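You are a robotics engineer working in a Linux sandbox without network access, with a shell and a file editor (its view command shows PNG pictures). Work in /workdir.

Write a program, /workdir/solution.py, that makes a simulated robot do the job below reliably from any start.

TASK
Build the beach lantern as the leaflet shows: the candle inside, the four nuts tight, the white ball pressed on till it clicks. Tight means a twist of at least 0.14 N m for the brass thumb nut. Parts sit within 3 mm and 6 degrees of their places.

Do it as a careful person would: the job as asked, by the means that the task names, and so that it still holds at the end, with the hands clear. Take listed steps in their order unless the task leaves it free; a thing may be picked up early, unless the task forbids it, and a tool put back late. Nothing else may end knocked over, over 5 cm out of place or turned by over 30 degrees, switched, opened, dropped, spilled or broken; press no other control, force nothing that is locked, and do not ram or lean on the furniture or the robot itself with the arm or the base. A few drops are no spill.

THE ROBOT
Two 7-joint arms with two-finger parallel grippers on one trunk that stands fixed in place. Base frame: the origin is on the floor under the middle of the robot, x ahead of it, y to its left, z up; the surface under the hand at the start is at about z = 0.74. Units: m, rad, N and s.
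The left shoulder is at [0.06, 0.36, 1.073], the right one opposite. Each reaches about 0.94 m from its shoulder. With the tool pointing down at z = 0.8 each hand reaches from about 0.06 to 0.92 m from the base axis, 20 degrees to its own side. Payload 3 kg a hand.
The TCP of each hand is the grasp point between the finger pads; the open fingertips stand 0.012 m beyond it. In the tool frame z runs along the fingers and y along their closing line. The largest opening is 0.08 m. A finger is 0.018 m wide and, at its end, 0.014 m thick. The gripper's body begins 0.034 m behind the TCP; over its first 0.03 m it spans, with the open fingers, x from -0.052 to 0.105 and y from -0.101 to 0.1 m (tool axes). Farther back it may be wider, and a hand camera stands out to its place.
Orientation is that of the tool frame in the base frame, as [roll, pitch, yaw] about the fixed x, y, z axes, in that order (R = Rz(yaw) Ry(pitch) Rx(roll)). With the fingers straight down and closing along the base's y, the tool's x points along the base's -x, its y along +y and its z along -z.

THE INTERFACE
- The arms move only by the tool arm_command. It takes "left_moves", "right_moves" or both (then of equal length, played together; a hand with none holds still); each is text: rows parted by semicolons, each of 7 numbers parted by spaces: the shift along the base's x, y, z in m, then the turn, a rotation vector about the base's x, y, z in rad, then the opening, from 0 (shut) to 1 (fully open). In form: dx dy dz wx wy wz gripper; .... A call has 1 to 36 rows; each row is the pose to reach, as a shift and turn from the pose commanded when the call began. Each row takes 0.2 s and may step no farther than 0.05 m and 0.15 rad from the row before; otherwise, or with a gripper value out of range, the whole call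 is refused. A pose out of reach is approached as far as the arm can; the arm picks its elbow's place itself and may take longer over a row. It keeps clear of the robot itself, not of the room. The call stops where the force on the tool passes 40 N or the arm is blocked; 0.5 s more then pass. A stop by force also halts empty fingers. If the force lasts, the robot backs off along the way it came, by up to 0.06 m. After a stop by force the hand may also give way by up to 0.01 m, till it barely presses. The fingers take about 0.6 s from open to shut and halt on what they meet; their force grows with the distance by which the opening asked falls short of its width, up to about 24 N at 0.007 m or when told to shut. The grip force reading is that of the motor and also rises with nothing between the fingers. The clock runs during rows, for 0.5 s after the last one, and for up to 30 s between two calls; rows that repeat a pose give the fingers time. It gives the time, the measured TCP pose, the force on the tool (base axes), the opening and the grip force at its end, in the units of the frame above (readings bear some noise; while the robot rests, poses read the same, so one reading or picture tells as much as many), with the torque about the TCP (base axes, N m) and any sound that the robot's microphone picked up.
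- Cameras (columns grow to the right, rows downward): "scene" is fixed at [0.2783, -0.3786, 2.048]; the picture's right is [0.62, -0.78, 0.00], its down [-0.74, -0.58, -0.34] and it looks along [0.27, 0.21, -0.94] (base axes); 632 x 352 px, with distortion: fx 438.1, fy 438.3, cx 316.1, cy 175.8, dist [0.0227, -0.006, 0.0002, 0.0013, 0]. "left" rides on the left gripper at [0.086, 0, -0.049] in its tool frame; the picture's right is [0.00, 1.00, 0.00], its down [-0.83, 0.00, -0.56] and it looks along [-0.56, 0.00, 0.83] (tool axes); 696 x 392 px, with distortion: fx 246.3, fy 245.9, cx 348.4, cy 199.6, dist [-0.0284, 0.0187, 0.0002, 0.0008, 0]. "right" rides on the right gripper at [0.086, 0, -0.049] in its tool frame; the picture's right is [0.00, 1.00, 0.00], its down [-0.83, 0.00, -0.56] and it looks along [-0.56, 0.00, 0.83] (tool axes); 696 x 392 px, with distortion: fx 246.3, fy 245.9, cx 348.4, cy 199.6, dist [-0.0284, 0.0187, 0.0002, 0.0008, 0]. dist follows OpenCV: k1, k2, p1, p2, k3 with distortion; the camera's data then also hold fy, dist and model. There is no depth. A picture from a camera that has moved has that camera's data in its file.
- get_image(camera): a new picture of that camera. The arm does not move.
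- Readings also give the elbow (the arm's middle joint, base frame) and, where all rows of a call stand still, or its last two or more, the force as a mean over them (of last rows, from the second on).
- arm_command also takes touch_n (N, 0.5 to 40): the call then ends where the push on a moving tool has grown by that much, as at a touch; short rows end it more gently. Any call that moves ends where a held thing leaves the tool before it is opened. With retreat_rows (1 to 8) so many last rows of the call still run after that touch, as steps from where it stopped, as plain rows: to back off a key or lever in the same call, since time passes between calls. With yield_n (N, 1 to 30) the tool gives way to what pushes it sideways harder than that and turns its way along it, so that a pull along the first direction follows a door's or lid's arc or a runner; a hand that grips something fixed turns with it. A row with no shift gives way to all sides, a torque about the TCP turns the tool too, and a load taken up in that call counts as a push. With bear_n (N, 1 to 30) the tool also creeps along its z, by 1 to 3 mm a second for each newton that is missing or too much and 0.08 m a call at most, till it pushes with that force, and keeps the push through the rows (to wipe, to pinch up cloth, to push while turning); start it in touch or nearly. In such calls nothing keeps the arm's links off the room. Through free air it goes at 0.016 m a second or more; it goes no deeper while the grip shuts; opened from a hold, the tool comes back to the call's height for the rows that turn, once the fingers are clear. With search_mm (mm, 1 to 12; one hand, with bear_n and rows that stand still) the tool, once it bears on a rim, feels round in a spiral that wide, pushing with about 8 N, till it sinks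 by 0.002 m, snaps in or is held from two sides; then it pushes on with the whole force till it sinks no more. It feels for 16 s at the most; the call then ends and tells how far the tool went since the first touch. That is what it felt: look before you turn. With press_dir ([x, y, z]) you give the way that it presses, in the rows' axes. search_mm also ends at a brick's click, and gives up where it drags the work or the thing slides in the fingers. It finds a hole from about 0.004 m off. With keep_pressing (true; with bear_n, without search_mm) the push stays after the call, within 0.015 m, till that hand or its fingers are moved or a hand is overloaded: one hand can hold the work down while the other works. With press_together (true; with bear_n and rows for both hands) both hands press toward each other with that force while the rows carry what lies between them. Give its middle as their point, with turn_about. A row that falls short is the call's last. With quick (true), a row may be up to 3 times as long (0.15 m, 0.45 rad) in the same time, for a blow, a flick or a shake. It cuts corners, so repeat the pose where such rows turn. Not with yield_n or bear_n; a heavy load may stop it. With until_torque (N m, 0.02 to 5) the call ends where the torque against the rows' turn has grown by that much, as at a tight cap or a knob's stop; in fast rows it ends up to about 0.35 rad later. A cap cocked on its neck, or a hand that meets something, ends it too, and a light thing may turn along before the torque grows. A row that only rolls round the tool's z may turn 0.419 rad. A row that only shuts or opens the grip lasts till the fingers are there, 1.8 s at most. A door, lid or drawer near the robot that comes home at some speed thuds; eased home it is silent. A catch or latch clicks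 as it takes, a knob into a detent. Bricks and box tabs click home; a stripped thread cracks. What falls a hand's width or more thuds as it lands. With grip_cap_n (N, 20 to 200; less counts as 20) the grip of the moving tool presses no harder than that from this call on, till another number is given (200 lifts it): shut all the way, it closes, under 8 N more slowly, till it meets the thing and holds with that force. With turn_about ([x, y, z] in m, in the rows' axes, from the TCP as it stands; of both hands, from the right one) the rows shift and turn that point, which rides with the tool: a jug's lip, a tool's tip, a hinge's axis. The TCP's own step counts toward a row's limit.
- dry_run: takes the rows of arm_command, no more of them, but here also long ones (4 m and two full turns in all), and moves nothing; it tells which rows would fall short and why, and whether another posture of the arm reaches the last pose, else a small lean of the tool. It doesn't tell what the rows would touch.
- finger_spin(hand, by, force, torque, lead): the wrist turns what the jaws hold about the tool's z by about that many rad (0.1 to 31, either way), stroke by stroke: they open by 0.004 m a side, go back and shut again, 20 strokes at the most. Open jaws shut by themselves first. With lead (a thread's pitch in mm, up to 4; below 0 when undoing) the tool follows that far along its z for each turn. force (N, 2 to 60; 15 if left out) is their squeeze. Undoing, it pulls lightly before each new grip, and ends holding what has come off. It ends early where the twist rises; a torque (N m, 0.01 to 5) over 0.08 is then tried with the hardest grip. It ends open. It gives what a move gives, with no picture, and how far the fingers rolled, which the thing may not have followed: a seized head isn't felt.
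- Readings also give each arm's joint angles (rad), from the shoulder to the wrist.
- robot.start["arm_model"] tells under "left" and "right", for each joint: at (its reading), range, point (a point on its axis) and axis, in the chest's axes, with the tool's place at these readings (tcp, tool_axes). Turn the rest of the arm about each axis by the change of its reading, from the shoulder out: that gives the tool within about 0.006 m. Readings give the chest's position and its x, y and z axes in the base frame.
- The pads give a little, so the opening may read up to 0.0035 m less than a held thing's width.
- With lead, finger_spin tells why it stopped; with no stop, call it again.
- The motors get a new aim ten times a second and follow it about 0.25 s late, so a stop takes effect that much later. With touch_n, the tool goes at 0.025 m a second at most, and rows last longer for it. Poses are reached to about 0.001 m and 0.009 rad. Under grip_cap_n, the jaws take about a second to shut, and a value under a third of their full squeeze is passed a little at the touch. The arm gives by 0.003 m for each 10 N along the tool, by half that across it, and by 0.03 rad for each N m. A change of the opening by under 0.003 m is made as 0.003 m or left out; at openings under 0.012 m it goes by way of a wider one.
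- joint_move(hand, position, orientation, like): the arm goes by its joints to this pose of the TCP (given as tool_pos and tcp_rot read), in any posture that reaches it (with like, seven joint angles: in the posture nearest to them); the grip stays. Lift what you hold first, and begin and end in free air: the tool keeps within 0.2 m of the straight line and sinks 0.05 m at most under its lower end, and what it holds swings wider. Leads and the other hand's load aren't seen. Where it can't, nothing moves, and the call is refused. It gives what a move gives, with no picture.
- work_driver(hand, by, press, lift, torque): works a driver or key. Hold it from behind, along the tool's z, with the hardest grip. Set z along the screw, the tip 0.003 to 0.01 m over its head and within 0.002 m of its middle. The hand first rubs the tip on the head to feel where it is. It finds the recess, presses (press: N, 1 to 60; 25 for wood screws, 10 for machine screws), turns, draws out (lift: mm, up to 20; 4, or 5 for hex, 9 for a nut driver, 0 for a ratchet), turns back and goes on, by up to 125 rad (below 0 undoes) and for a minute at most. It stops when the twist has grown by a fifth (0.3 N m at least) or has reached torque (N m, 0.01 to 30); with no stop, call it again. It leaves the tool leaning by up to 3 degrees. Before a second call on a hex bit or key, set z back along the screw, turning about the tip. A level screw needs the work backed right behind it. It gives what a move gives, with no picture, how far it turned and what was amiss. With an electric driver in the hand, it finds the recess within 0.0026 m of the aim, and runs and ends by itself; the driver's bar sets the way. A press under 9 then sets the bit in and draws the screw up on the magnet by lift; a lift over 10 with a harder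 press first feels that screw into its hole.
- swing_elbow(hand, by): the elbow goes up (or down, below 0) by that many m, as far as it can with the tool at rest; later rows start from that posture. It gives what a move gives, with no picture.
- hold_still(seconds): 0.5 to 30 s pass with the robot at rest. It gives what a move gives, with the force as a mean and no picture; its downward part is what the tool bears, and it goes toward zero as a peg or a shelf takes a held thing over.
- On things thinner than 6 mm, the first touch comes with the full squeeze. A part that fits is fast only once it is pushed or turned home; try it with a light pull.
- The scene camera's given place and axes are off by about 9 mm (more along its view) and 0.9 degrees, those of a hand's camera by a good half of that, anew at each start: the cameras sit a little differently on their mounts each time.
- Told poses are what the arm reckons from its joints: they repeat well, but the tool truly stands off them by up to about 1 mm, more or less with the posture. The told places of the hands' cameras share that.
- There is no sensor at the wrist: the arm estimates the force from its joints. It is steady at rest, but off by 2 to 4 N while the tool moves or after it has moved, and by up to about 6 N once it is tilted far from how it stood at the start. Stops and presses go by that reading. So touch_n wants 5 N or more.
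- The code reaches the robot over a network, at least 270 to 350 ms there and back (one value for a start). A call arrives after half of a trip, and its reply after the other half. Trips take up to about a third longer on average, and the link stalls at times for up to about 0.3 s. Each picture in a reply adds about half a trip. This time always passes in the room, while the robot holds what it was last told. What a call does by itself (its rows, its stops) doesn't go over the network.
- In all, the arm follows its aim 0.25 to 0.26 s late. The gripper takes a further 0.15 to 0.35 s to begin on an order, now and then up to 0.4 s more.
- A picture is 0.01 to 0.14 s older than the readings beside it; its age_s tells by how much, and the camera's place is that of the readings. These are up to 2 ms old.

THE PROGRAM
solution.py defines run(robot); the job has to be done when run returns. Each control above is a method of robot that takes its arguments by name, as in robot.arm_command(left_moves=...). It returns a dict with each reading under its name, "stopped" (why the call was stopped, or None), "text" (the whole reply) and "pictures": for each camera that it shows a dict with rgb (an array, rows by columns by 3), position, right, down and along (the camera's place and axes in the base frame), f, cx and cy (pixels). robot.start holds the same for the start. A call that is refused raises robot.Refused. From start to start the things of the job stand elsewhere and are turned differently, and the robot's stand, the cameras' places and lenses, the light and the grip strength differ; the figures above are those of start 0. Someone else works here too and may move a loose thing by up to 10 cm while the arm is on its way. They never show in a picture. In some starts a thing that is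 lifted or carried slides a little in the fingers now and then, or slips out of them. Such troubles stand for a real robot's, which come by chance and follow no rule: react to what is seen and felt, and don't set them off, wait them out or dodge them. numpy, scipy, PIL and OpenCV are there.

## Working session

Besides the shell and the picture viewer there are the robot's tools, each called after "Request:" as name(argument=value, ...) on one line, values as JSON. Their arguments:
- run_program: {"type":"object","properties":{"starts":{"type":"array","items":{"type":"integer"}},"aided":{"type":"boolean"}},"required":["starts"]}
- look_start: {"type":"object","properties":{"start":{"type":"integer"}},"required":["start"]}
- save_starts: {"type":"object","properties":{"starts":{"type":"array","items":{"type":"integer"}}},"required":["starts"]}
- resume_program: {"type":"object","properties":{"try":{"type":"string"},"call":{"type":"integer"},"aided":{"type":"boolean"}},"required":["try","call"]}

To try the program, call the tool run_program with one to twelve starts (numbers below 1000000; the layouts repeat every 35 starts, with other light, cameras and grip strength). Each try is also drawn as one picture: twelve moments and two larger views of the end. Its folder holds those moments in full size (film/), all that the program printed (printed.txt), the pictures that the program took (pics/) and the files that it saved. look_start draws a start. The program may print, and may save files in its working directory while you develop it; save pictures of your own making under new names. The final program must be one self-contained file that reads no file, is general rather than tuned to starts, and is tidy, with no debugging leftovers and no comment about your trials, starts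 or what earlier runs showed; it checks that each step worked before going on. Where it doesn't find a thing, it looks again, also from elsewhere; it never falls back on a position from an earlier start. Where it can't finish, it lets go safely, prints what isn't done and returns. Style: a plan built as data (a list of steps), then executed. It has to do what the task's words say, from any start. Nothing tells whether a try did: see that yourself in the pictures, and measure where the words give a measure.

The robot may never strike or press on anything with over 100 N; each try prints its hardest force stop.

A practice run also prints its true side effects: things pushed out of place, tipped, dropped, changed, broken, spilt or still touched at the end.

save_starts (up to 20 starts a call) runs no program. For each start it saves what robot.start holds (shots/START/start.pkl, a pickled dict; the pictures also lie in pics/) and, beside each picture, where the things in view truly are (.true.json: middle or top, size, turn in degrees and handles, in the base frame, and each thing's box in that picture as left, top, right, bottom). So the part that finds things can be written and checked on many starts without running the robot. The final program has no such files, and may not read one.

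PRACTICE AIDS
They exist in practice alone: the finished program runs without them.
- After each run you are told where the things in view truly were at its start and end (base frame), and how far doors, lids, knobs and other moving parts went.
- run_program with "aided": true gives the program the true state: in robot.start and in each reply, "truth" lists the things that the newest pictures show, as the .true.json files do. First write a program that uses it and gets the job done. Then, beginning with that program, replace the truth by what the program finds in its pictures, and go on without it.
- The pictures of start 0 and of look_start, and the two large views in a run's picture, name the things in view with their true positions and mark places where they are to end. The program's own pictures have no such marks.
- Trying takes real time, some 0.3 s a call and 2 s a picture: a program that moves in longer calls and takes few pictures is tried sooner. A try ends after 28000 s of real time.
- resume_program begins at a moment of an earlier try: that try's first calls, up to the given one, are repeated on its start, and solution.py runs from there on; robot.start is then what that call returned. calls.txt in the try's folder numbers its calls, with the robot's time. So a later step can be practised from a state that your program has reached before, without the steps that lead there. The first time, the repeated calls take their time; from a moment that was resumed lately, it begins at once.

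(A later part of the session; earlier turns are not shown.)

View /workdir/view/a.png

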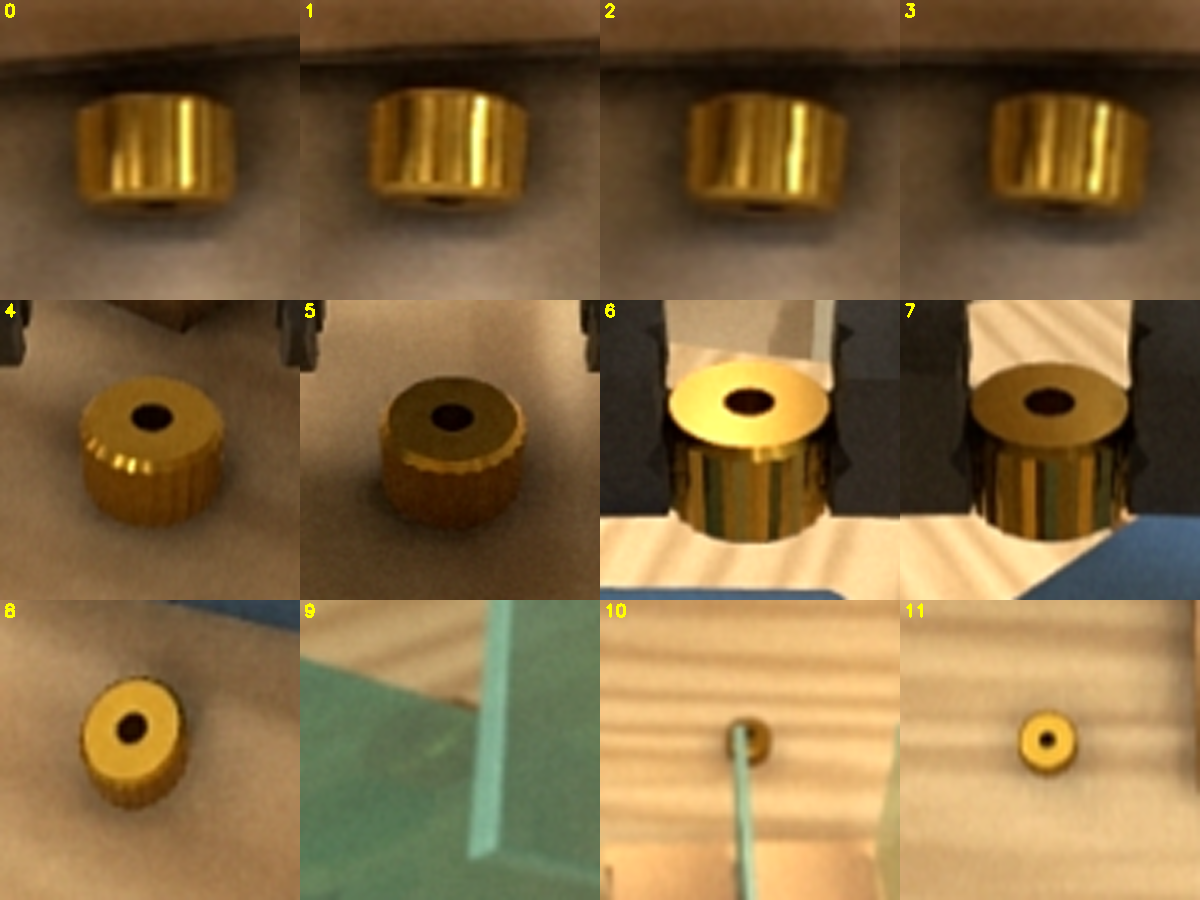

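```bash
cd /workdir; wc -l src/*.py dev/*.py; cat src/00_head.py src/10_geometry.py src/20_shapes.py src/25_parts.py
```

```text
   19 src/00_head.py
   71 src/10_geometry.py
  118 src/20_shapes.py
  184 src/25_parts.py
  194 src/30_vision.py
  226 src/35_search.py
  157 src/40_arm.py
  142 src/50_scene.py
  152 src/55_planning.py
  398 src/60_steps.py
   59 src/90_run.py
  142 dev/95_dev.py
 1862 total
"""Builds the beach lantern: cup, candle, posts, panes, top frame, nuts, hood and ball.

The hand cameras find the parts by colour and then fit each part's edges to the picture.
The same fit calibrates the cameras and measures how a part sits in the fingers.
"""
import itertools
from dataclasses import dataclass, replace
from functools import cached_property

import cv2
import numpy as np
from scipy import ndimage
from scipy.spatial import ConvexHull, cKDTree
from scipy.spatial.transform import Rotation


class Trouble(Exception):
    """Something did not go as it should; the step may be tried again."""


# ---------------------------------------------------------------------------------------------
# Poses (4 x 4 matrices; lengths in m, angles in rad)
# ---------------------------------------------------------------------------------------------

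UP = np.array([0.0, 0.0, 1.0])
QUARTER = np.pi / 2
FINGERS_DOWN = np.diag([-1.0, 1.0, -1.0])
inverse = np.linalg.inv


def turn(vector):
    return Rotation.from_rotvec(vector).as_matrix()


def turn_vector(matrix):
    return Rotation.from_matrix(matrix).as_rotvec()


def pose(position=(0, 0, 0), rotation=None):
    result = np.eye(4)
    result[:3, 3] = position
    if rotation is not None:
        result[:3, :3] = rotation
    return result


def upright(x, y, z, yaw=0.0):
    return pose((x, y, z), turn(yaw * UP))


def twist(six):
    return pose(six[:3], turn(six[3:]))


def shifted(frame, shift):
    return pose(frame[:3, 3] + shift, frame[:3, :3])


def carry(frame, points):
    return np.asarray(points) @ frame[:3, :3].T + frame[:3, 3]


def yaw_of(frame):
    return np.arctan2(frame[1, 0], frame[0, 0])


def level(frame):
    return upright(*frame[:3, 3], yaw_of(frame))


def wrapped(angle, period=2 * np.pi):
    return (angle + period / 2) % period - period / 2


def unit(vectors):
    return vectors / (np.linalg.norm(vectors, axis=-1, keepdims=True) + 1e-12)


def dot(a, b):
    return (a * b).sum(axis=-1)


def heading(angle):
    return np.array([np.cos(angle), np.sin(angle), 0.0])


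def apart(a, b):
    """Level distance between two poses."""
    return np.linalg.norm(a[:2, 3] - b[:2, 3])


# ---------------------------------------------------------------------------------------------
# Shapes
# ---------------------------------------------------------------------------------------------

class Solid:
    """A convex body, given by its corners."""

    def __init__(self, corners):
        self.corners = np.asarray(corners, float)
        self.hull = ConvexHull(self.corners)
        self.planes = np.unique(self.hull.equations.round(7), axis=0)

    def distance(self, points):
        """Distance of the points from the body; it comes out short beside an edge."""
        return (points @ self.planes[:, :3].T + self.planes[:, 3]).max(axis=1)

    def hides(self, eye, points, margin):
        """Which points the body, grown by the margin, hides from the eye."""
        start = self.planes[:, :3] @ eye + self.planes[:, 3] - margin
        slope = (points - eye) @ self.planes[:, :3].T
        crossing = -start / np.where(np.abs(slope) < 1e-12, 1e-12, slope)
        enters = np.where(slope < 0, crossing, 0.0).max(axis=1)
        leaves = np.where(slope >= 0, crossing, 1.0).min(axis=1)
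        return enters < np.minimum(leaves, 1.0)

    @cached_property
    def wire(self):
        """Points along the edges, for clearance checks."""
        return np.array([sample[0] for sample in self.edges(0.005)] + list(self.corners))

    def edges(self, spacing, least=1):
        """Samples along the edges, each a point, a tangent and the two faces' normals."""
        normals = self.hull.equations[:, :3]
        samples = []
        for face, others in enumerate(self.hull.neighbors):
            for k, other in enumerate(others):
                if other > face and normals[face] @ normals[other] < 0.9999:
                    a, b = self.corners[np.delete(self.hull.simplices[face], k)]
                    faces = sorted((normals[face], normals[other]), key=lambda n: (-round(n[2], 3), abs(n[1])))
                    samples += edge_samples(a, b, *faces, spacing, least)
        return samples


def edge_samples(a, b, face, other_face, spacing, least=1):
    count = max(least, int(round(np.linalg.norm(b - a) / spacing)))
    return [(a + (b - a) * (k + 1) / (count + 1), unit(b - a), face, other_face) for k in range(count)]


def box(xs, ys, zs):
    return Solid(list(itertools.product(xs, ys, zs)))


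def slab(half_x, half_y, bottom, top):
    return box((-half_x, half_x), (-half_y, half_y), (bottom, top))


def mirrored(*corners):
    """A body with these corners on all four sides of its z axis."""
    return Solid([(x * sx, y * sy, z) for x, y, z in corners for sx, sy in CORNERS])


def circle(radius, z, centre=(0, 0), sides=32):
    angles = np.arange(sides) * 2 * np.pi / sides
    return np.c_[centre[0] + radius * np.cos(angles), centre[1] + radius * np.sin(angles),
                 np.full(sides, z)]


def square(half, z, centre=(0, 0)):
    return np.array([(centre[0] + half * x, centre[1] + half * y, z) for x, y in CORNERS])


def turned(*profile, centre=(0, 0), sides=32):
    """A convex body of revolution through the (radius, height) pairs."""
    return Solid(np.vstack([circle(radius, z, centre, sides) for radius, z in profile]))


def opening(loop, spacing):
    """Edge samples of a hole in a top face; its loop runs anticlockwise."""
    samples = []
    for a, b in zip(loop, np.roll(loop, -1, axis=0)):
        samples += edge_samples(a, b, UP, unit(np.cross(UP, b - a)), spacing)
    return samples


class Shape:
    """What a thing looks like: its solids, the edges to fit, and the colour lost across them.

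    Without a tone, any change of colour counts as an edge.
    """

    def __init__(self, solids, holes=(), tone=None, spacing=0.003, keep=None, least=1):
        self.solids = solids
        self.tone = tone
        self.wire = np.vstack([solid.wire for solid in solids])
        self.height = self.wire[:, 2].max()
        samples = [s for solid in solids for s in solid.edges(spacing, least)]
        samples = [s for s in samples if keep is None or keep(s[0])]
        samples += [s for loop in holes for s in opening(loop, spacing)]
        self.point, self.tangent, self.face, self.other_face = np.array(samples).swapaxes(0, 1)
        self.sharp = dot(self.face, self.other_face) < 0.6

    def outline(self, eye):
        """The edges that the eye sees: points, tangents and directions off the nearer face."""
        sight = unit(eye - self.point)
        facing, other_facing = dot(self.face, sight), dot(self.other_face, sight)
        crease = self.sharp & (np.minimum(facing, other_facing) > (0.12 if self.tone is None else 0)) & (facing > 0.12)
        rim = (facing * other_facing <= 0) & ~(self.sharp & (np.maximum(facing, other_facing) < 0.05))
        for solid in self.solids:
            hidden = solid.hides(eye, self.point, -0.0004)
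            crease, rim = crease & ~hidden, rim & ~hidden
        seen = np.where((facing > 0)[:, None], self.face, self.other_face)
        beyond = np.where((facing > 0)[:, None], self.other_face, self.face)
        outward = unit(beyond - seen * dot(seen, beyond)[:, None])
        outward = np.where(rim[:, None], unit(self.face + self.other_face), outward)
        use = crease | rim
        return self.point[use], self.tangent[use], outward[use]



# ---------------------------------------------------------------------------------------------
# The hand and the parts (a part's frame has its origin in the middle of its underside)
# ---------------------------------------------------------------------------------------------

TABLE = 0.74
FULL_OPENING = 0.08
FINGER_TIP = 0.012
CORNERS = ((1, 1), (-1, 1), (-1, -1), (1, -1))
EDGE_FLOOR = 0.02
FIXED = 1e-6

MOUNT = pose((0.086, 0, -0.048), turn((0, -0.5978, 0)) @ turn(QUARTER * UP))
HAND = [mirrored((0.024, 0.04, -0.034), (0.02, 0.102, -0.034), (0.033, 0.04, -0.1), (0.025, 0.102, -0.1)),
        box((-0.053, 0), (-0.017, 0.017), (-0.085, -0.038)),
        Solid([(x, y, z) for y in (-0.022, 0.022)
               for x, z in ((0.02, -0.1), (0.02, -0.08), (0.088, -0.041), (0.108, -0.062), (0.093, -0.081))]),
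        mirrored((0.044, 0.025, -0.108), (0.029, 0.092, -0.11), (0.046, 0.03, -0.15), (0.029, 0.092, -0.14)),
        turned((0.05, -0.15), (0.06, -0.18), (0.06, -0.3), sides=8)]


def finger_solids(gap, margin=0.0):
    profile = ((0, 0.012), (0.014, 0.012), (0.026, -0.034), (0.006, -0.034), (0, -0.012))
    return [Solid([(x * (0.009 + margin), side * (gap / 2 + y), z) for x in (-1, 1) for y, z in profile])
            for side in (1, -1)]


def stance(position, yaw=0.0, tilt=0.0):
    """A tool pose. At yaw 0 the camera is on the robot's side; tilt swings the fingers from it."""
    return pose(position, turn(yaw * UP) @ turn((0, -tilt, 0)) @ FINGERS_DOWN)


@dataclass(eq=False)
class Kind:
    """A kind of part: how it looks, how it is searched for and how it is held."""

    name: str
    shape: Shape
    tint: str                   # its colour
    marks: list                 # the outline, and any holes, that it shows from all sides
    turns: int = 0              # how many ways round it looks alike; 0 if it is round
    rest: float = 0.0           # how high above the table it stands at first
    count: int = 1
    width: float = 0.0          # between the pads
    spare: float = 0.008        # room left at each pad when the fingers go round it
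    grips: list = ()            # tool poses in its frame
    play: tuple = (0.0005, FIXED, FIXED, FIXED)     # doubt about its height, leans and turn at rest
    sway: float = 0.02          # how far it may swing between the pads
    windows: tuple = (6, 4, 3, 2, 1.5)              # pixels within which its edges are sought, round by round
    crown: Shape = None         # what shows of it from afar, if the rest is hidden

    @property
    def opening(self):
        return min(self.width + 2 * self.spare, FULL_OPENING)


@dataclass(eq=False)
class Part:
    kind: Kind
    place: np.ndarray

    @property
    def stands(self):
        return self.place[2, 2] > 0.975

    @property
    def settled(self):
        """Its pose, less any slight lean."""
        return level(self.place) if self.stands else self.place

    @property
    def play(self):
        return self.kind.play if self.stands else (0.002, 0.1, 0.1, FIXED)

    @property
    def middle(self):
        return carry(self.place, self.kind.shape.height / 2 * UP)

    def bodies(self, frame=np.eye(4)):
        return [(solid, frame @ self.place) for solid in self.kind.shape.solids]


def ways_round(kind, place):
    """The poses in which a part fills a place equally well."""
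    count = kind.turns or 24
    return [place @ upright(0, 0, 0, 2 * np.pi * k / count) for k in range(count)]


def resting(kind, place):
    """The pose, raised or lowered till the part touches the table."""
    return shifted(place, (TABLE - carry(place, kind.shape.wire)[:, 2].min()) * UP)


RODS = [(0.047 * x, 0.047 * y) for x, y in CORNERS]
BLUE, GREEN = np.array([-0.2, 0, 1.0]), np.array([-1.0, 1.2, -0.2])
BASE_TOP, ROD_TOP = 0.02, 0.137
TILTS = (0, 0.15, 0.3, 0.42, 0.53, -0.15, -0.3, -0.45, -0.6, -0.72)


def straight_rim(top):
    """Keeps a plate's upper edges, less the rounded corners; shadows blur the lower ones."""
    return lambda p: abs(p[2] - top) < 1e-6 and min(abs(p[:2])) < 0.056 < max(abs(p[:2]))


def lowest_grip(tilt):
    """The height of the tool at which a corner of a finger just clears the table."""
    return 0.0018 + FINGER_TIP * np.cos(tilt) + 0.009 * abs(np.sin(tilt))


def round_grips(height=0.0):
    return [stance(max(height, lowest_grip(tilt)) * UP, yaw, tilt)
            for yaw in np.arange(24) * np.pi / 12 for tilt in TILTS]


def cramped_grips(kind):
    """More grips for a round part, also off its middle, for places where the hand has little room."""
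    height = min(grip[2, 3] for grip in kind.grips)
    return [stance(max(height, lowest_grip(tilt)) * UP + off * heading(yaw), yaw, tilt)
            for yaw in np.arange(48) * np.pi / 24 for tilt in TILTS for off in (-0.005, 0, 0.005)
            if off * tilt <= 0]


BASE = Kind(
    "base",
    Shape([slab(0.063, 0.063, 0, BASE_TOP)]
          + [turned((0.0028, BASE_TOP), (0.0028, ROD_TOP), centre=rod, sides=6) for rod in RODS],
          [circle(0.0243, BASE_TOP)], BLUE, 0.004, straight_rim(BASE_TOP)),
    "blue", [square(0.063, BASE_TOP)], turns=4, width=0.005, spare=0.012, play=(0.0005, 0.002, 0.002, 0.1),
    grips=[stance((*rod, 0.113), np.arctan2(rod[1], rod[0]) + side * QUARTER) for rod in RODS for side in (1, -1)])
ROD = Kind(
    "rod", Shape([turned((0.0024, 0.1), (0.0024, ROD_TOP - 0.001), (0.0016, ROD_TOP), sides=12)],
                 spacing=0.002, keep=lambda p: p[2] > 0.101), "pale", [])
CUP = Kind(
    "cup", Shape([turned((0.0226, 0), (0.0226, 0.0176))]),
    "brass", [circle(0.022, 0.012)], width=0.046, grips=round_grips(0.017))
CANDLE = Kind(
    "candle", Shape([turned((0.0198, 0), (0.0198, 0.0505), (0.0185, 0.052))]),
    "pale", [circle(0.0195, 0.052)], width=0.04, grips=round_grips(0.042))
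POST_TOP = [square(0.009, 0.104), circle(0.0032, 0.104, sides=10),
            square(0.002, 0.104, (0.007, 0)), square(0.002, 0.104, (0, 0.007))]
POST = Kind(
    "post", Shape([slab(0.009, 0.009, 0, 0.104)], POST_TOP[1:2], spacing=0.002,
                  keep=lambda p: max(p[:2]) < 0.008 or min(abs(p[:2])) > 0.0028),
    "pale", [circle(0.01, 0.104)], turns=1, rest=0.01, count=4, width=0.018, spare=0.006,
    play=(0.0005, 0.004, 0.004, 0.05), windows=(2.5, 2, 1.5),
    grips=[stance((0, 0, 0.0985), k * QUARTER) for k in range(4)])
PANE = Kind(
    "pane", Shape([slab(0.041, 0.0015, 0, 0.099)], tone=GREEN, spacing=0.005, least=5),
    "green", [square(1, 0.096) * (0.041, 0.0015, 1)], turns=2, rest=0.006, count=4, width=0.003,
    play=(0.0005, 0.04, 0.005, 0.1), sway=0.04,
    crown=Shape([slab(0.041, 0.0015, 0, 0.099)], tone=GREEN, spacing=0.005, least=5, keep=lambda p: p[2] > 0.07),
    grips=[stance((x, 0, z), yaw, tilt) for x in (0, -0.022, 0.022) for z in (0.09, 0.094) for yaw in (0, np.pi)
           for tilt in (0, 0.1, 0.2, -0.1, -0.2)])
FRAME = Kind(
    "top frame",
    Shape([slab(0.063, 0.063, 0, 0.01)], [circle(0.03, 0.01)] + [circle(0.0032, 0.01, rod, 8) for rod in RODS],
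          BLUE, 0.004, straight_rim(0.01)),
    "blue", [square(0.063, 0.01), circle(0.03, 0.01)], turns=4, width=0.034, spare=0.006,
    play=(0.0005, 0.002, 0.002, 0.1),
    grips=[stance(0.046 * heading(k * QUARTER) + lowest_grip(tilt) * UP, (k + side) * QUARTER, tilt)
           for k in range(4) for side in (1, -1) for tilt in (0, 0.15, 0.3, -0.15, -0.3)])
NUT = Kind(
    "nut", Shape([turned((0.009, 0), (0.009, 0.011), (0.008, 0.012), sides=20)], [circle(0.0025, 0.012, sides=10)]),
    "brass", [circle(0.009, 0.009)], count=4, width=0.018, spare=0.006, grips=round_grips(),
    play=(0.006, FIXED, FIXED, FIXED))
HOOD = Kind(
    "hood",
    Shape([turned((0.038, 0.007), (0.038, 0.008), (0.0145, 0.0235)), turned((0.0145, 0.0235), (0.0145, 0.0405)),
           turned((0.019, 0.0405), (0.019, 0.0415), (0.003, 0.0456)),
           turned((0.0027, 0.0456), (0.0027, 0.0525), (0.0008, 0.056), sides=12)]),
    "copper", [circle(0.038, 0.012)], width=0.038, grips=round_grips(0.041))
BALL = Kind(
    "ball",
    Shape([turned(*[(0.011 * np.cos(a), 0.0105 + 0.011 * np.sin(a)) for a in np.linspace(-1.2, 1.4, 10)], sides=20)]),
    "pale", [circle(0.011, 0.011)], width=0.022, spare=0.006, sway=FIXED, grips=round_grips())
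STRIP = Kind(
    "strip", Shape([slab(0.018, 0.085, 0, 0.008)], spacing=0.004, keep=lambda p: p[2] > 0.007),
    "beech", [square(1, 0.008) * (0.018, 0.085, 1)], turns=2)
LEAFLET = Kind(
    "leaflet",
    Shape([Solid([(x, y, z) for y in (-0.209, 0.209) for x, z in ((0, 0), (0.156, 0.3), (0.2, 0))])],
          tone=BLUE, spacing=0.01, keep=lambda p: p[0] < 0.14 and p[2] > 1.9 * p[0] - 0.001),
    "pale", [square(1, 0) * (0.02, 0.209, 1) + (0.02, 0, 0)], turns=1)
```

```bash
cd /workdir; cat src/30_vision.py src/35_search.py
```

```text
# ---------------------------------------------------------------------------------------------
# Pictures and edge fitting
# ---------------------------------------------------------------------------------------------

class View:
    """A hand camera's picture, with the places that it was taken from."""

    def __init__(self, picture, arm):
        self.arm = arm
        self.gap = arm.gap
        self.held = arm.held and replace(arm.held)
        self.rgb = np.asarray(picture["rgb"], np.float32)
        self.light = (self.rgb / 255) ** 2.2
        left, _, right = np.linalg.svd(np.array([picture[k] for k in ("right", "down", "along")]).T)
        self.told = pose(picture["position"], left @ right)
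        self.tool = self.told @ inverse(MOUNT)
        self.focal = np.array([picture["f"], picture.get("fy", picture["f"])])
        self.centre = np.array([picture["cx"], picture["cy"]])
        self.distortion = picture.get("dist", np.zeros(5))

    @property
    def camera(self):
        return self.told @ self.arm.mount_error

    def pixels(self, points):
        """Where points in the camera's frame show; far off the picture if they are behind it."""
        k1, k2, p1, p2, k3 = self.distortion
        x, y = (np.clip(points[..., k] / np.maximum(points[..., 2], 1e-4), -3, 3) for k in (0, 1))
        r2 = x * x + y * y
        radial = 1 + r2 * (k1 + r2 * (k2 + r2 * k3))
        bent = np.stack([x * radial + 2 * p1 * x * y + p2 * (r2 + 2 * x * x),
                         y * radial + p1 * (r2 + 2 * y * y) + 2 * p2 * x * y], axis=-1)
        return np.where((r2 < 4)[..., None], bent * self.focal + self.centre, -1e4)

    def project(self, points):
        return self.pixels(carry(inverse(self.camera), points))

    def inside(self, pixels, border=4):
        return ((pixels > border) & (pixels < np.array(self.rgb.shape[1::-1]) - 1 - border)).all(axis=-1)

    @cached_property
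    def fingers(self):
        return [(solid, self.tool) for solid in finger_solids(self.gap, 0.003)]

    @cached_property
    def hand(self):
        """The fingers and what they hold."""
        return self.fingers + (self.held.bodies(self.tool) if self.held else [])

    @cached_property
    def wood(self):
        """The colour of the table, in linear light and of unit length."""
        pixels = self.project(grid(TABLE, (0.4, 0.84), (-0.5, 0.33), 0.01))
        colours = unit(sample(self.light, pixels)[self.inside(pixels)])
        return unit(np.median(np.vstack([colours] + [self.arm.wood] * 150), axis=0))

    @cached_property
    def tints(self):
        """For each named colour, how surely each pixel has it."""
        log = np.log(cv2.GaussianBlur(self.light, (0, 0), 0.7) / self.wood + 0.003) / 2.2
        red, yellow = log[..., 0] - log[..., 1], log[..., 1] - log[..., 2]
        dark = ramp(np.median(log[..., 1]) - log[..., 1], 0.8, 1.2) * ramp(red, 0, 0.1)
        tints = {"blue": ramp(-yellow, 0.4, 0.6),
                 "green": ramp(-red, 0.15, 0.35) * ramp(yellow - red, 0.05, 0.2) * ramp(yellow, -0.5, -0.35),
                 "pale": ramp(-red - yellow, 0.08, 0.25) * ramp(red, -0.4, -0.3),
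                 "brass": np.maximum(ramp(yellow, 0.15, 0.5), dark),
                 "copper": ramp(red, 0.15, 0.35),
                 "beech": ramp(red, 0, 0.06) * ramp(-red, -0.2, -0.12)}
        return {name: tint.astype(np.float32) for name, tint in tints.items()}

    def clear_of(self, bodies):
        """A mask that is zero where the bodies show."""
        mask = np.ones(self.rgb.shape[:2], np.float32)
        for solid, place in bodies:
            points = carry(inverse(self.camera) @ place, solid.wire)
            pixels = self.pixels(points)
            pixels = pixels[pixels[:, 0] > -1e3]
            if len(pixels):
                cv2.fillConvexPoly(mask, cv2.convexHull(pixels.round().astype(np.int32)), 0)
        return cv2.erode(mask, np.ones((5, 5)))


def ramp(values, low, high):
    return np.clip((values - low) / (high - low), 0, 1)


def grid(z, xs, ys, cell):
    return np.stack(np.meshgrid(np.arange(*xs, cell), np.arange(*ys, cell), [z], indexing="ij"), axis=-1)[:, :, 0]


def sample(image, pixels, how=cv2.INTER_LINEAR):
    pixels = pixels.astype(np.float32)
    return cv2.remap(image, pixels[..., 0], pixels[..., 1], how)


class Sighting:
    """One shape in one view; frame(x) gives its pose in the camera's frame for the unknowns x."""

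    def __init__(self, view, shape, frame, blockers=()):
        self.view, self.shape, self.frame, self.blockers = view, shape, frame, blockers
        self.points = self.found = self.normals = self.contrast = None

    def predict(self, x):
        """Works out where the unhidden edges should show, and their outward normals."""
        view, frame = self.view, self.frame(x)
        points, tangents, outward = self.shape.outline(inverse(frame)[:3, 3])
        pixels = view.pixels(carry(frame, points))
        use = view.inside(pixels, 6)
        for solid, place in self.view.fingers + list(self.blockers):
            camera = inverse(place) @ view.camera
            use &= ~solid.hides(camera[:3, 3], carry(camera @ frame, points), 0.0008)
        points, pixels = points[use], pixels[use]
        along = view.pixels(carry(frame, points + 1e-4 * tangents[use])) - pixels
        normals = unit(along[:, ::-1] * (1, -1))
        off = view.pixels(carry(frame, points + 1e-4 * outward[use])) - pixels
        self.points, self.normals = points, normals * np.sign(dot(off, normals))[:, None]
        return pixels

    def strength(self, pixels, offsets):
        """How strong an edge lies at each offset along the normals."""
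        line = pixels[:, None] + self.normals[:, None] * offsets[None, :, None]
        across = (self.normals[:, ::-1] * (1, -1))[:, None]
        inner, outer = (sum(sample(self.view.light, line + side * self.normals[:, None] + k * across,
                                   cv2.INTER_CUBIC) for k in (-0.8, 0, 0.8)) / 3 for side in (-0.5, 0.5))
        brightness = np.linalg.norm(inner, axis=-1).mean(axis=1) + 0.01
        step = (inner - outer) / brightness[:, None, None]
        if self.shape.tone is not None:
            return np.maximum(step @ self.shape.tone, 0)
        # Grain and shadows only change how much of the wood's colour there is, so that counts less.
        wood = self.view.wood
        return np.linalg.norm(step - 0.8 * (step @ wood)[..., None] * wood, axis=-1)

    def search(self, x, window):
        """Finds the edge that lies best within so many pixels of each predicted one."""
        pixels = self.predict(x)
        if not len(pixels):
            self.found, self.contrast = pixels, np.zeros(0)
            return
        offsets = np.arange(-window - 1.5, window + 1.51, 0.25)
        strength = self.strength(pixels, offsets)
        peaks = (strength >= ndimage.maximum_filter1d(strength, 5, axis=1)) & (np.abs(offsets) <= window)
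        best = (strength * peaks * np.exp(-0.5 * (offsets / window) ** 2)).argmax(axis=1)
        rows = np.arange(len(best))
        self.contrast = strength[rows, best] * peaks[rows, best]
        weight = np.maximum(strength - 0.6 * self.contrast[:, None], 0) * (np.abs(offsets - offsets[best, None]) <= 1.5)
        self.found = pixels + self.normals * (weight @ offsets / (weight.sum(axis=1) + 1e-9))[:, None]

    @property
    def strong(self):
        return self.contrast > EDGE_FLOOR

    def misses(self, x):
        """Pixels between the predicted and the found edges."""
        return dot(self.view.pixels(carry(self.frame(x), self.points)) - self.found, self.normals)

    def support(self, x):
        """How clearly the edges show; the few that run across the picture count as much as all together."""
        clear = ramp(self.contrast, 0, 0.15) * (np.abs(self.misses(x)) < 1.2)
        crosswise = self.normals[:, 1] ** 2
        return clear @ crosswise / (crosswise.sum() + 1e-6) + clear.sum() / max(1, len(clear))


class Fit:
    """Fits unknowns, known to be zero within their spreads, to the edges of some sightings.

    One more unknown takes up the part of a pixel by which all outlines seem swollen or shrunk.
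    """

    def __init__(self, sightings, spreads, windows=(5, 3, 2, 1.5), start=None):
        spreads = np.append(spreads, 0.3)
        x = np.zeros(len(spreads)) if start is None else np.append(start, 0)

        def misses(values):
            return [s.misses(values[:-1]) + values[-1] for s in sightings]

        for window in windows:
            for sighting in sightings:
                sighting.search(x[:-1], window)
            strong = np.concatenate([s.strong for s in sightings])
            miss = np.concatenate(misses(x))
            slopes = np.array([(np.concatenate(misses(x + 1e-6 * e)) - miss) / 1e-6 for e in np.eye(len(x))]).T
            step = np.zeros(len(x))
            for scale in np.geomspace(window, max(0.6, window / 3), 6):
                weight = strong / (1 + ((miss + slopes @ step) / scale) ** 2) ** 2
                information = slopes.T @ (slopes * weight[:, None]) + np.diag(spreads ** -2)
                step = -np.linalg.solve(information, slopes.T @ (weight * miss) + x / spreads ** 2)
            x = x + step
        self.x = x[:-1]
        self.surprise = ((x / spreads) ** 2).sum()
        agreeing = [s.strong & (np.abs(miss) < 0.9) for s, miss in zip(sightings, misses(x))]
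        self.count = int(sum(a.sum() for a in agreeing))
        self.share = self.count / max(1, sum(len(a) for a in agreeing))
        self.shares = [a.mean() if len(a) else 0.0 for a in agreeing]


# ---------------------------------------------------------------------------------------------
# Searching the table
# ---------------------------------------------------------------------------------------------

CELL = 0.002


def from_above(views, images, masks, points):
    """The mean, over the views, of what their images show at the points; near views count more."""
    total = weights = 0
    for view, image, mask in zip(views, images, masks):
        pixels = view.project(points)
        weight = sample(mask, pixels) * 0.1 / ((points - view.camera[:3, 3]) ** 2).sum(axis=-1)
        total, weights = total + weight * sample(image, pixels), weights + weight
    return total / (weights + 0.05)


def stencil(marks, yaw, cell):
    """A filter that takes the mean round an outline, and in its holes, from the mean within it."""
    reach = int(np.linalg.norm(marks[0][:, :2], axis=1).max() / cell) + 7
    zones = np.zeros((2 * reach + 1, 2 * reach + 1), np.uint8)
    for k, loop in enumerate(marks):
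        cells = carry(upright(0, 0, 0, yaw), loop)[:, 1::-1] / cell + reach
        cv2.fillPoly(zones, [(cells * 16).round().astype(np.int32)], 2 if k else 1, shift=4)
    away = ndimage.distance_transform_edt(zones == 0)
    others = [zone / zone.sum() for zone in ((away > 1.2) & (away < 5.2), zones == 2) if zone.any()]
    return ((zones == 1) / (zones == 1).sum() - np.mean(others, axis=0)).astype(np.float32)


def matches(image, points, marks, yaws, cell):
    """Scores and poses at which an image from above matches the marks, best first."""
    scores = np.array([cv2.filter2D(image.astype(np.float32), -1, stencil(marks, yaw, cell),
                                    borderType=cv2.BORDER_REPLICATE) for yaw in yaws])
    tops = ndimage.maximum_filter(scores, 9, mode=("wrap", "nearest", "nearest"))
    found = [(scores[k, i, j], upright(*points[i, j] - marks[0][0, 2] * UP, yaws[k]))
             for k, i, j in np.argwhere((scores == tops) & (scores > 0.05))]
    return sorted(found, key=lambda pair: -pair[0])


def candidates(views, kind, bounds, bodies=(), yaws=None):
    """Scores and poses of the places that have a kind's colour in its outline, best first."""
    points = grid(TABLE + kind.rest + kind.marks[0][0, 2], *bounds, CELL)
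    masks = [view.clear_of(view.hand + list(bodies)) for view in views]
    tint = from_above(views, [view.tints[kind.tint] for view in views], masks, points)
    if yaws is None:
        yaws = np.arange(0, 2 * np.pi / kind.turns, 0.06) if kind.turns else [0.0]
    return matches(tint, points, kind.marks, yaws, CELL)


def likeliest(views, kind, bounds, yaws=None):
    """The pose of a large thing that has to be there."""
    for _, place in candidates(views, kind, bounds, yaws=yaws):
        return place
    raise Trouble(f"the {kind.name} is not to be seen")


def refine(views, kind, place, spreads, windows=(5, 3, 2, 1.5), bodies=()):
    """Fits a standing part's pose to the views; the spreads go along and about its own axes."""
    fit = Fit([Sighting(view, kind.shape, lambda x, seen=inverse(view.camera) @ place: seen @ twist(x), bodies)
               for view in views], spreads, windows)
    return place @ twist(fit.x), fit


def refine_together(views, parts, about, spreads, windows, around):
    """Fits one level shift and turn, about a pose, to parts that stand fast together."""
    def sighting(view, part):
        seen, offset = inverse(view.camera) @ about, inverse(about) @ part.place
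        blockers = [body for other in around if other is not part and other.kind is not BASE for body in other.bodies()]
        return Sighting(view, part.kind.shape, lambda x: seen @ upright(x[0], x[1], 0, x[2]) @ offset, blockers)

    fit = Fit([sighting(view, part) for view in views for part in parts], spreads, windows)
    return about @ upright(fit.x[0], fit.x[1], 0, fit.x[2]) @ inverse(about), fit


def refine_held(view, kind, place):
    """A held part's pose in the tool's frame: about as it was, or else slid down and swung."""
    tool = inverse(view.camera) @ view.tool
    down = -view.tool[2, :3]

    def attempt(start, spreads, windows):
        sighting = Sighting(view, kind.shape, lambda x: tool @ twist(x) @ start)
        fit = Fit([sighting], spreads, windows)
        return sighting.support(fit.x) - 0.01 * fit.surprise, twist(fit.x) @ start

    middle = Part(kind, place).middle
    lever = np.cross(middle, down)[1]
    swings = np.sign(lever) * np.arange(0, 0.3, 0.07) if abs(lever) > 0.012 else [0]
    options = [attempt(place, (0.0007, 0.0005, 0.0004, 0.006, min(kind.sway, 0.006), 0.006), (4, 3, 2, 1.5))]
    for slide, swing in itertools.product(np.arange(0, 0.02, 0.003), swings):
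        start = twist((0, 0, 0, 0, swing, 0)) @ shifted(place, slide * down)
        if carry(start, kind.shape.wire)[:, 2].min() < FINGER_TIP - 0.001:
            score, found = attempt(start, (0.0015, 0.0005, 0.002, 0.006, kind.sway, 0.006), (6, 4, 3, 2, 1.5))
            options.append((score - 0.05 - 3 * abs(slide) - abs(swing), found))
    return max(options, key=lambda option: option[0])[1]


def bore_darkness(views, place):
    """How much darker than the face round it a nut's bore looks, where a view sees a face."""
    scores = []
    for view, (height, outward) in itertools.product(views, ((NUT.shape.height, 1), (0, -1))):
        rings = view.project(carry(place, [circle(radius, height, sides=12) for radius in (0.001, 0.0058)]))
        if outward * unit(view.camera[:3, 3] - place[:3, 3]) @ place[:3, 2] > 0.35 and view.inside(rings).all():
            bore, face = np.median(sample(view.light, rings).sum(axis=-1), axis=1)
            scores.append(np.clip(1 - bore / (face + 1e-6), -0.3, 1))
    return sum(scores) / (len(scores) + 0.5)


def refine_nut(views, place, bodies):
    """The best fit of a nut that stands about there, or else leans or lies on its side."""
    def best(starts, spreads):
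        fits = [refine(views, NUT, start, spreads, NUT.windows, bodies) for start in starts]
        return max(((fit.share + 0.5 * bore_darkness(views, found), found, fit) for found, fit in fits),
                   key=lambda option: option[0])

    x, y = place[:2, 3]
    score, *standing = best([upright(x, y, TABLE + z) for z in (0, STRIP.shape.height)], (0.008, 0.008, *NUT.play))
    if score > 1:
        return standing
    middle = pose(-NUT.shape.height / 2 * UP)
    starts = [resting(NUT, upright(x, y, 0, yaw) @ twist((0, 0, 0, 0, lean, 0)) @ middle)
              for lean in (0.55, QUARTER) for yaw in np.arange(12) * np.pi / 6]
    toppled_score, *toppled = best(starts, (0.004, 0.004, 0.001, 0.1, 0.1, FIXED))
    return toppled if toppled_score > score + 0.12 else standing


def refine_found(views, kind, place, bodies):
    """The best fit of a part whose colour shows about there."""
    if kind is NUT:
        return refine_nut(views, place, bodies)
    starts = [by_grooves(views, shifted(place, -drop * UP)) for drop in (0, POST.rest)] if kind is POST else [place]
    seen = replace(kind, shape=kind.crown or kind.shape)
    return max((refine(views, seen, start, (0.008, 0.008, *kind.play), kind.windows, bodies) for start in starts),
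               key=lambda pair: pair[1].share)


def find(views, kind, count, bounds, bodies):
    """Up to so many poses at which both the colour and the edges of a kind of part show."""
    found = []
    options = candidates(views, kind, bounds, bodies, yaws=[0.0] if kind is POST else None)
    for score, place in options[:36 if kind is PANE else count + 3]:
        if score > (0.08 if kind is PANE else max(0.3, 0.4 * options[0][0])):
            near = [view for view in views if view.inside(view.project(place[:3, 3]), 10)]
            near = sorted(near, key=lambda view: apart(view.camera, place))[:10] or views[:1]
            hiding = [(solid, at) for solid, at in bodies if apart(at, place) < 0.15]
            place, fit = refine_found(near, kind, place, hiding)
            if fit.share > (0.5 if kind is PANE else 0.45):
                found.append((fit.share + (kind is not PANE) * score, place))
    chosen = []
    for _, place in sorted(found, key=lambda pair: -pair[0]):
        if all(apart(place, other) > (0.04 if kind is PANE else 0.015) for other in chosen):
            chosen.append(place)
    return chosen[:count]


def by_grooves(views, place):
    """A post's pose from the pattern on its top, turned so that the grooves face its x and y."""
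    x, y, z = carry(place, POST.shape.height * UP)
    points = grid(z, (x - 0.02, x + 0.02), (y - 0.02, y + 0.02), 0.0005)
    images = [np.minimum(view.light[..., 2] / (np.percentile(sample(view.light[..., 2], view.project(points)), 93) + 1e-3), 1)
              for view in views]
    top = from_above(views, images, [view.clear_of(view.hand) for view in views], points)
    options = matches(top, points, POST_TOP, np.arange(0, 2 * np.pi, 0.05), 0.0005)
    return options[0][1] if options else place


def calibrate(views, plates):
    """Fits each camera's true place on its hand together with the places of the blue plates."""
    arms = list(dict.fromkeys(view.arm for view in views))

    def frame(view, number):
        own, plate = 6 * arms.index(view.arm), 6 * (len(arms) + number)
        return lambda x: inverse(view.told @ twist(x[own:own + 6])) @ plates[number][1] @ twist(x[plate:plate + 6])

    spreads = [0.01] * 6 * len(arms) + [0.02, 0.02, 0.0002, 0.001, 0.001, 0.1] * len(plates)
    start = None
    for some in ([view for view in views if view.tool[2, 3] > 1], views, views):
        fit = Fit([Sighting(view, kind.shape, frame(view, k)) for view in some for k, (kind, _) in enumerate(plates)],
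                  spreads, (14, 10, 6, 4, 2, 1.5), start)
        start = fit.x
    for k, arm in enumerate(arms):
        arm.mount_error = twist(fit.x[6 * k:6 * k + 6])
    return fit


def table_bounds(views):
    """The table's front edge and its right and left edges: the strongest long lines near them."""
    points = grid(TABLE, (0.2, 1.0), (-0.72, 0.54), CELL)
    masks = [view.clear_of(view.hand) for view in views]
    seen = from_above(views, masks, masks, points)
    colour = np.dstack([np.log(from_above(views, [view.light[..., k] for view in views], masks, points)
                               / (seen + 1e-3) + 0.01) for k in range(3)])
    colour[seen < 0.6] = np.nan

    def edge(strips, places, low, high):
        change = np.linalg.norm(np.nan_to_num(strips[4:] - strips[:-4]).mean(axis=1), axis=-1)
        places = places[2:-2]
        return places[(change * (places > low) * (places < high)).argmax()]

    xs, ys = points[:, 0, 0], points[0, :, 1]
    lengthwise = colour[xs > 0.4].swapaxes(0, 1)
    return (edge(colour[:, np.abs(ys) < 0.4], xs, 0.2, 0.42),
            edge(lengthwise, ys, -0.72, -0.45), edge(lengthwise, ys, 0.28, 0.54))


def find_leaflet(views):
    """The leaflet's pose: its edges tell how far off it stands, and its white foot how far aside."""
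    place = likeliest(views, LEAFLET, ((0.6, 1.1), (-0.45, 0.35)), np.linspace(-0.15, 0.15, 11))
    masks = [view.clear_of(view.hand) for view in views]
    ys = np.arange(-0.4, 0.4, CELL)
    for _ in range(2):
        place, _ = refine(views, LEAFLET, place, (0.02, 0.003, FIXED, FIXED, FIXED, 0.05), (12, 8, 5, 3, 2))
        foot = carry(place, np.c_[np.full(len(ys), 0.002), ys, np.full(len(ys), 0.003)])[None]
        white = from_above(views, [view.tints["pale"] for view in views], masks, foot)[0]
        place = place @ pose((0, ys[ndimage.uniform_filter1d(white, int(0.418 / CELL)).argmax()], 0))
    return place


def find_strip(views, leaflet):
    """The pose of the low wooden strip in front of the leaflet, or None."""
    x, y = leaflet[:2, 3]
    for _, place in candidates(views, STRIP, ((0.6, x), (y - 0.15, y + 0.15)), Part(LEAFLET, leaflet).bodies(),
                               np.linspace(-0.5, 0.5, 21))[:1]:
        place, fit = refine(views, STRIP, place, (0.005, 0.005, FIXED, FIXED, FIXED, 0.05))
        return place if fit.share > 0.6 else None
```

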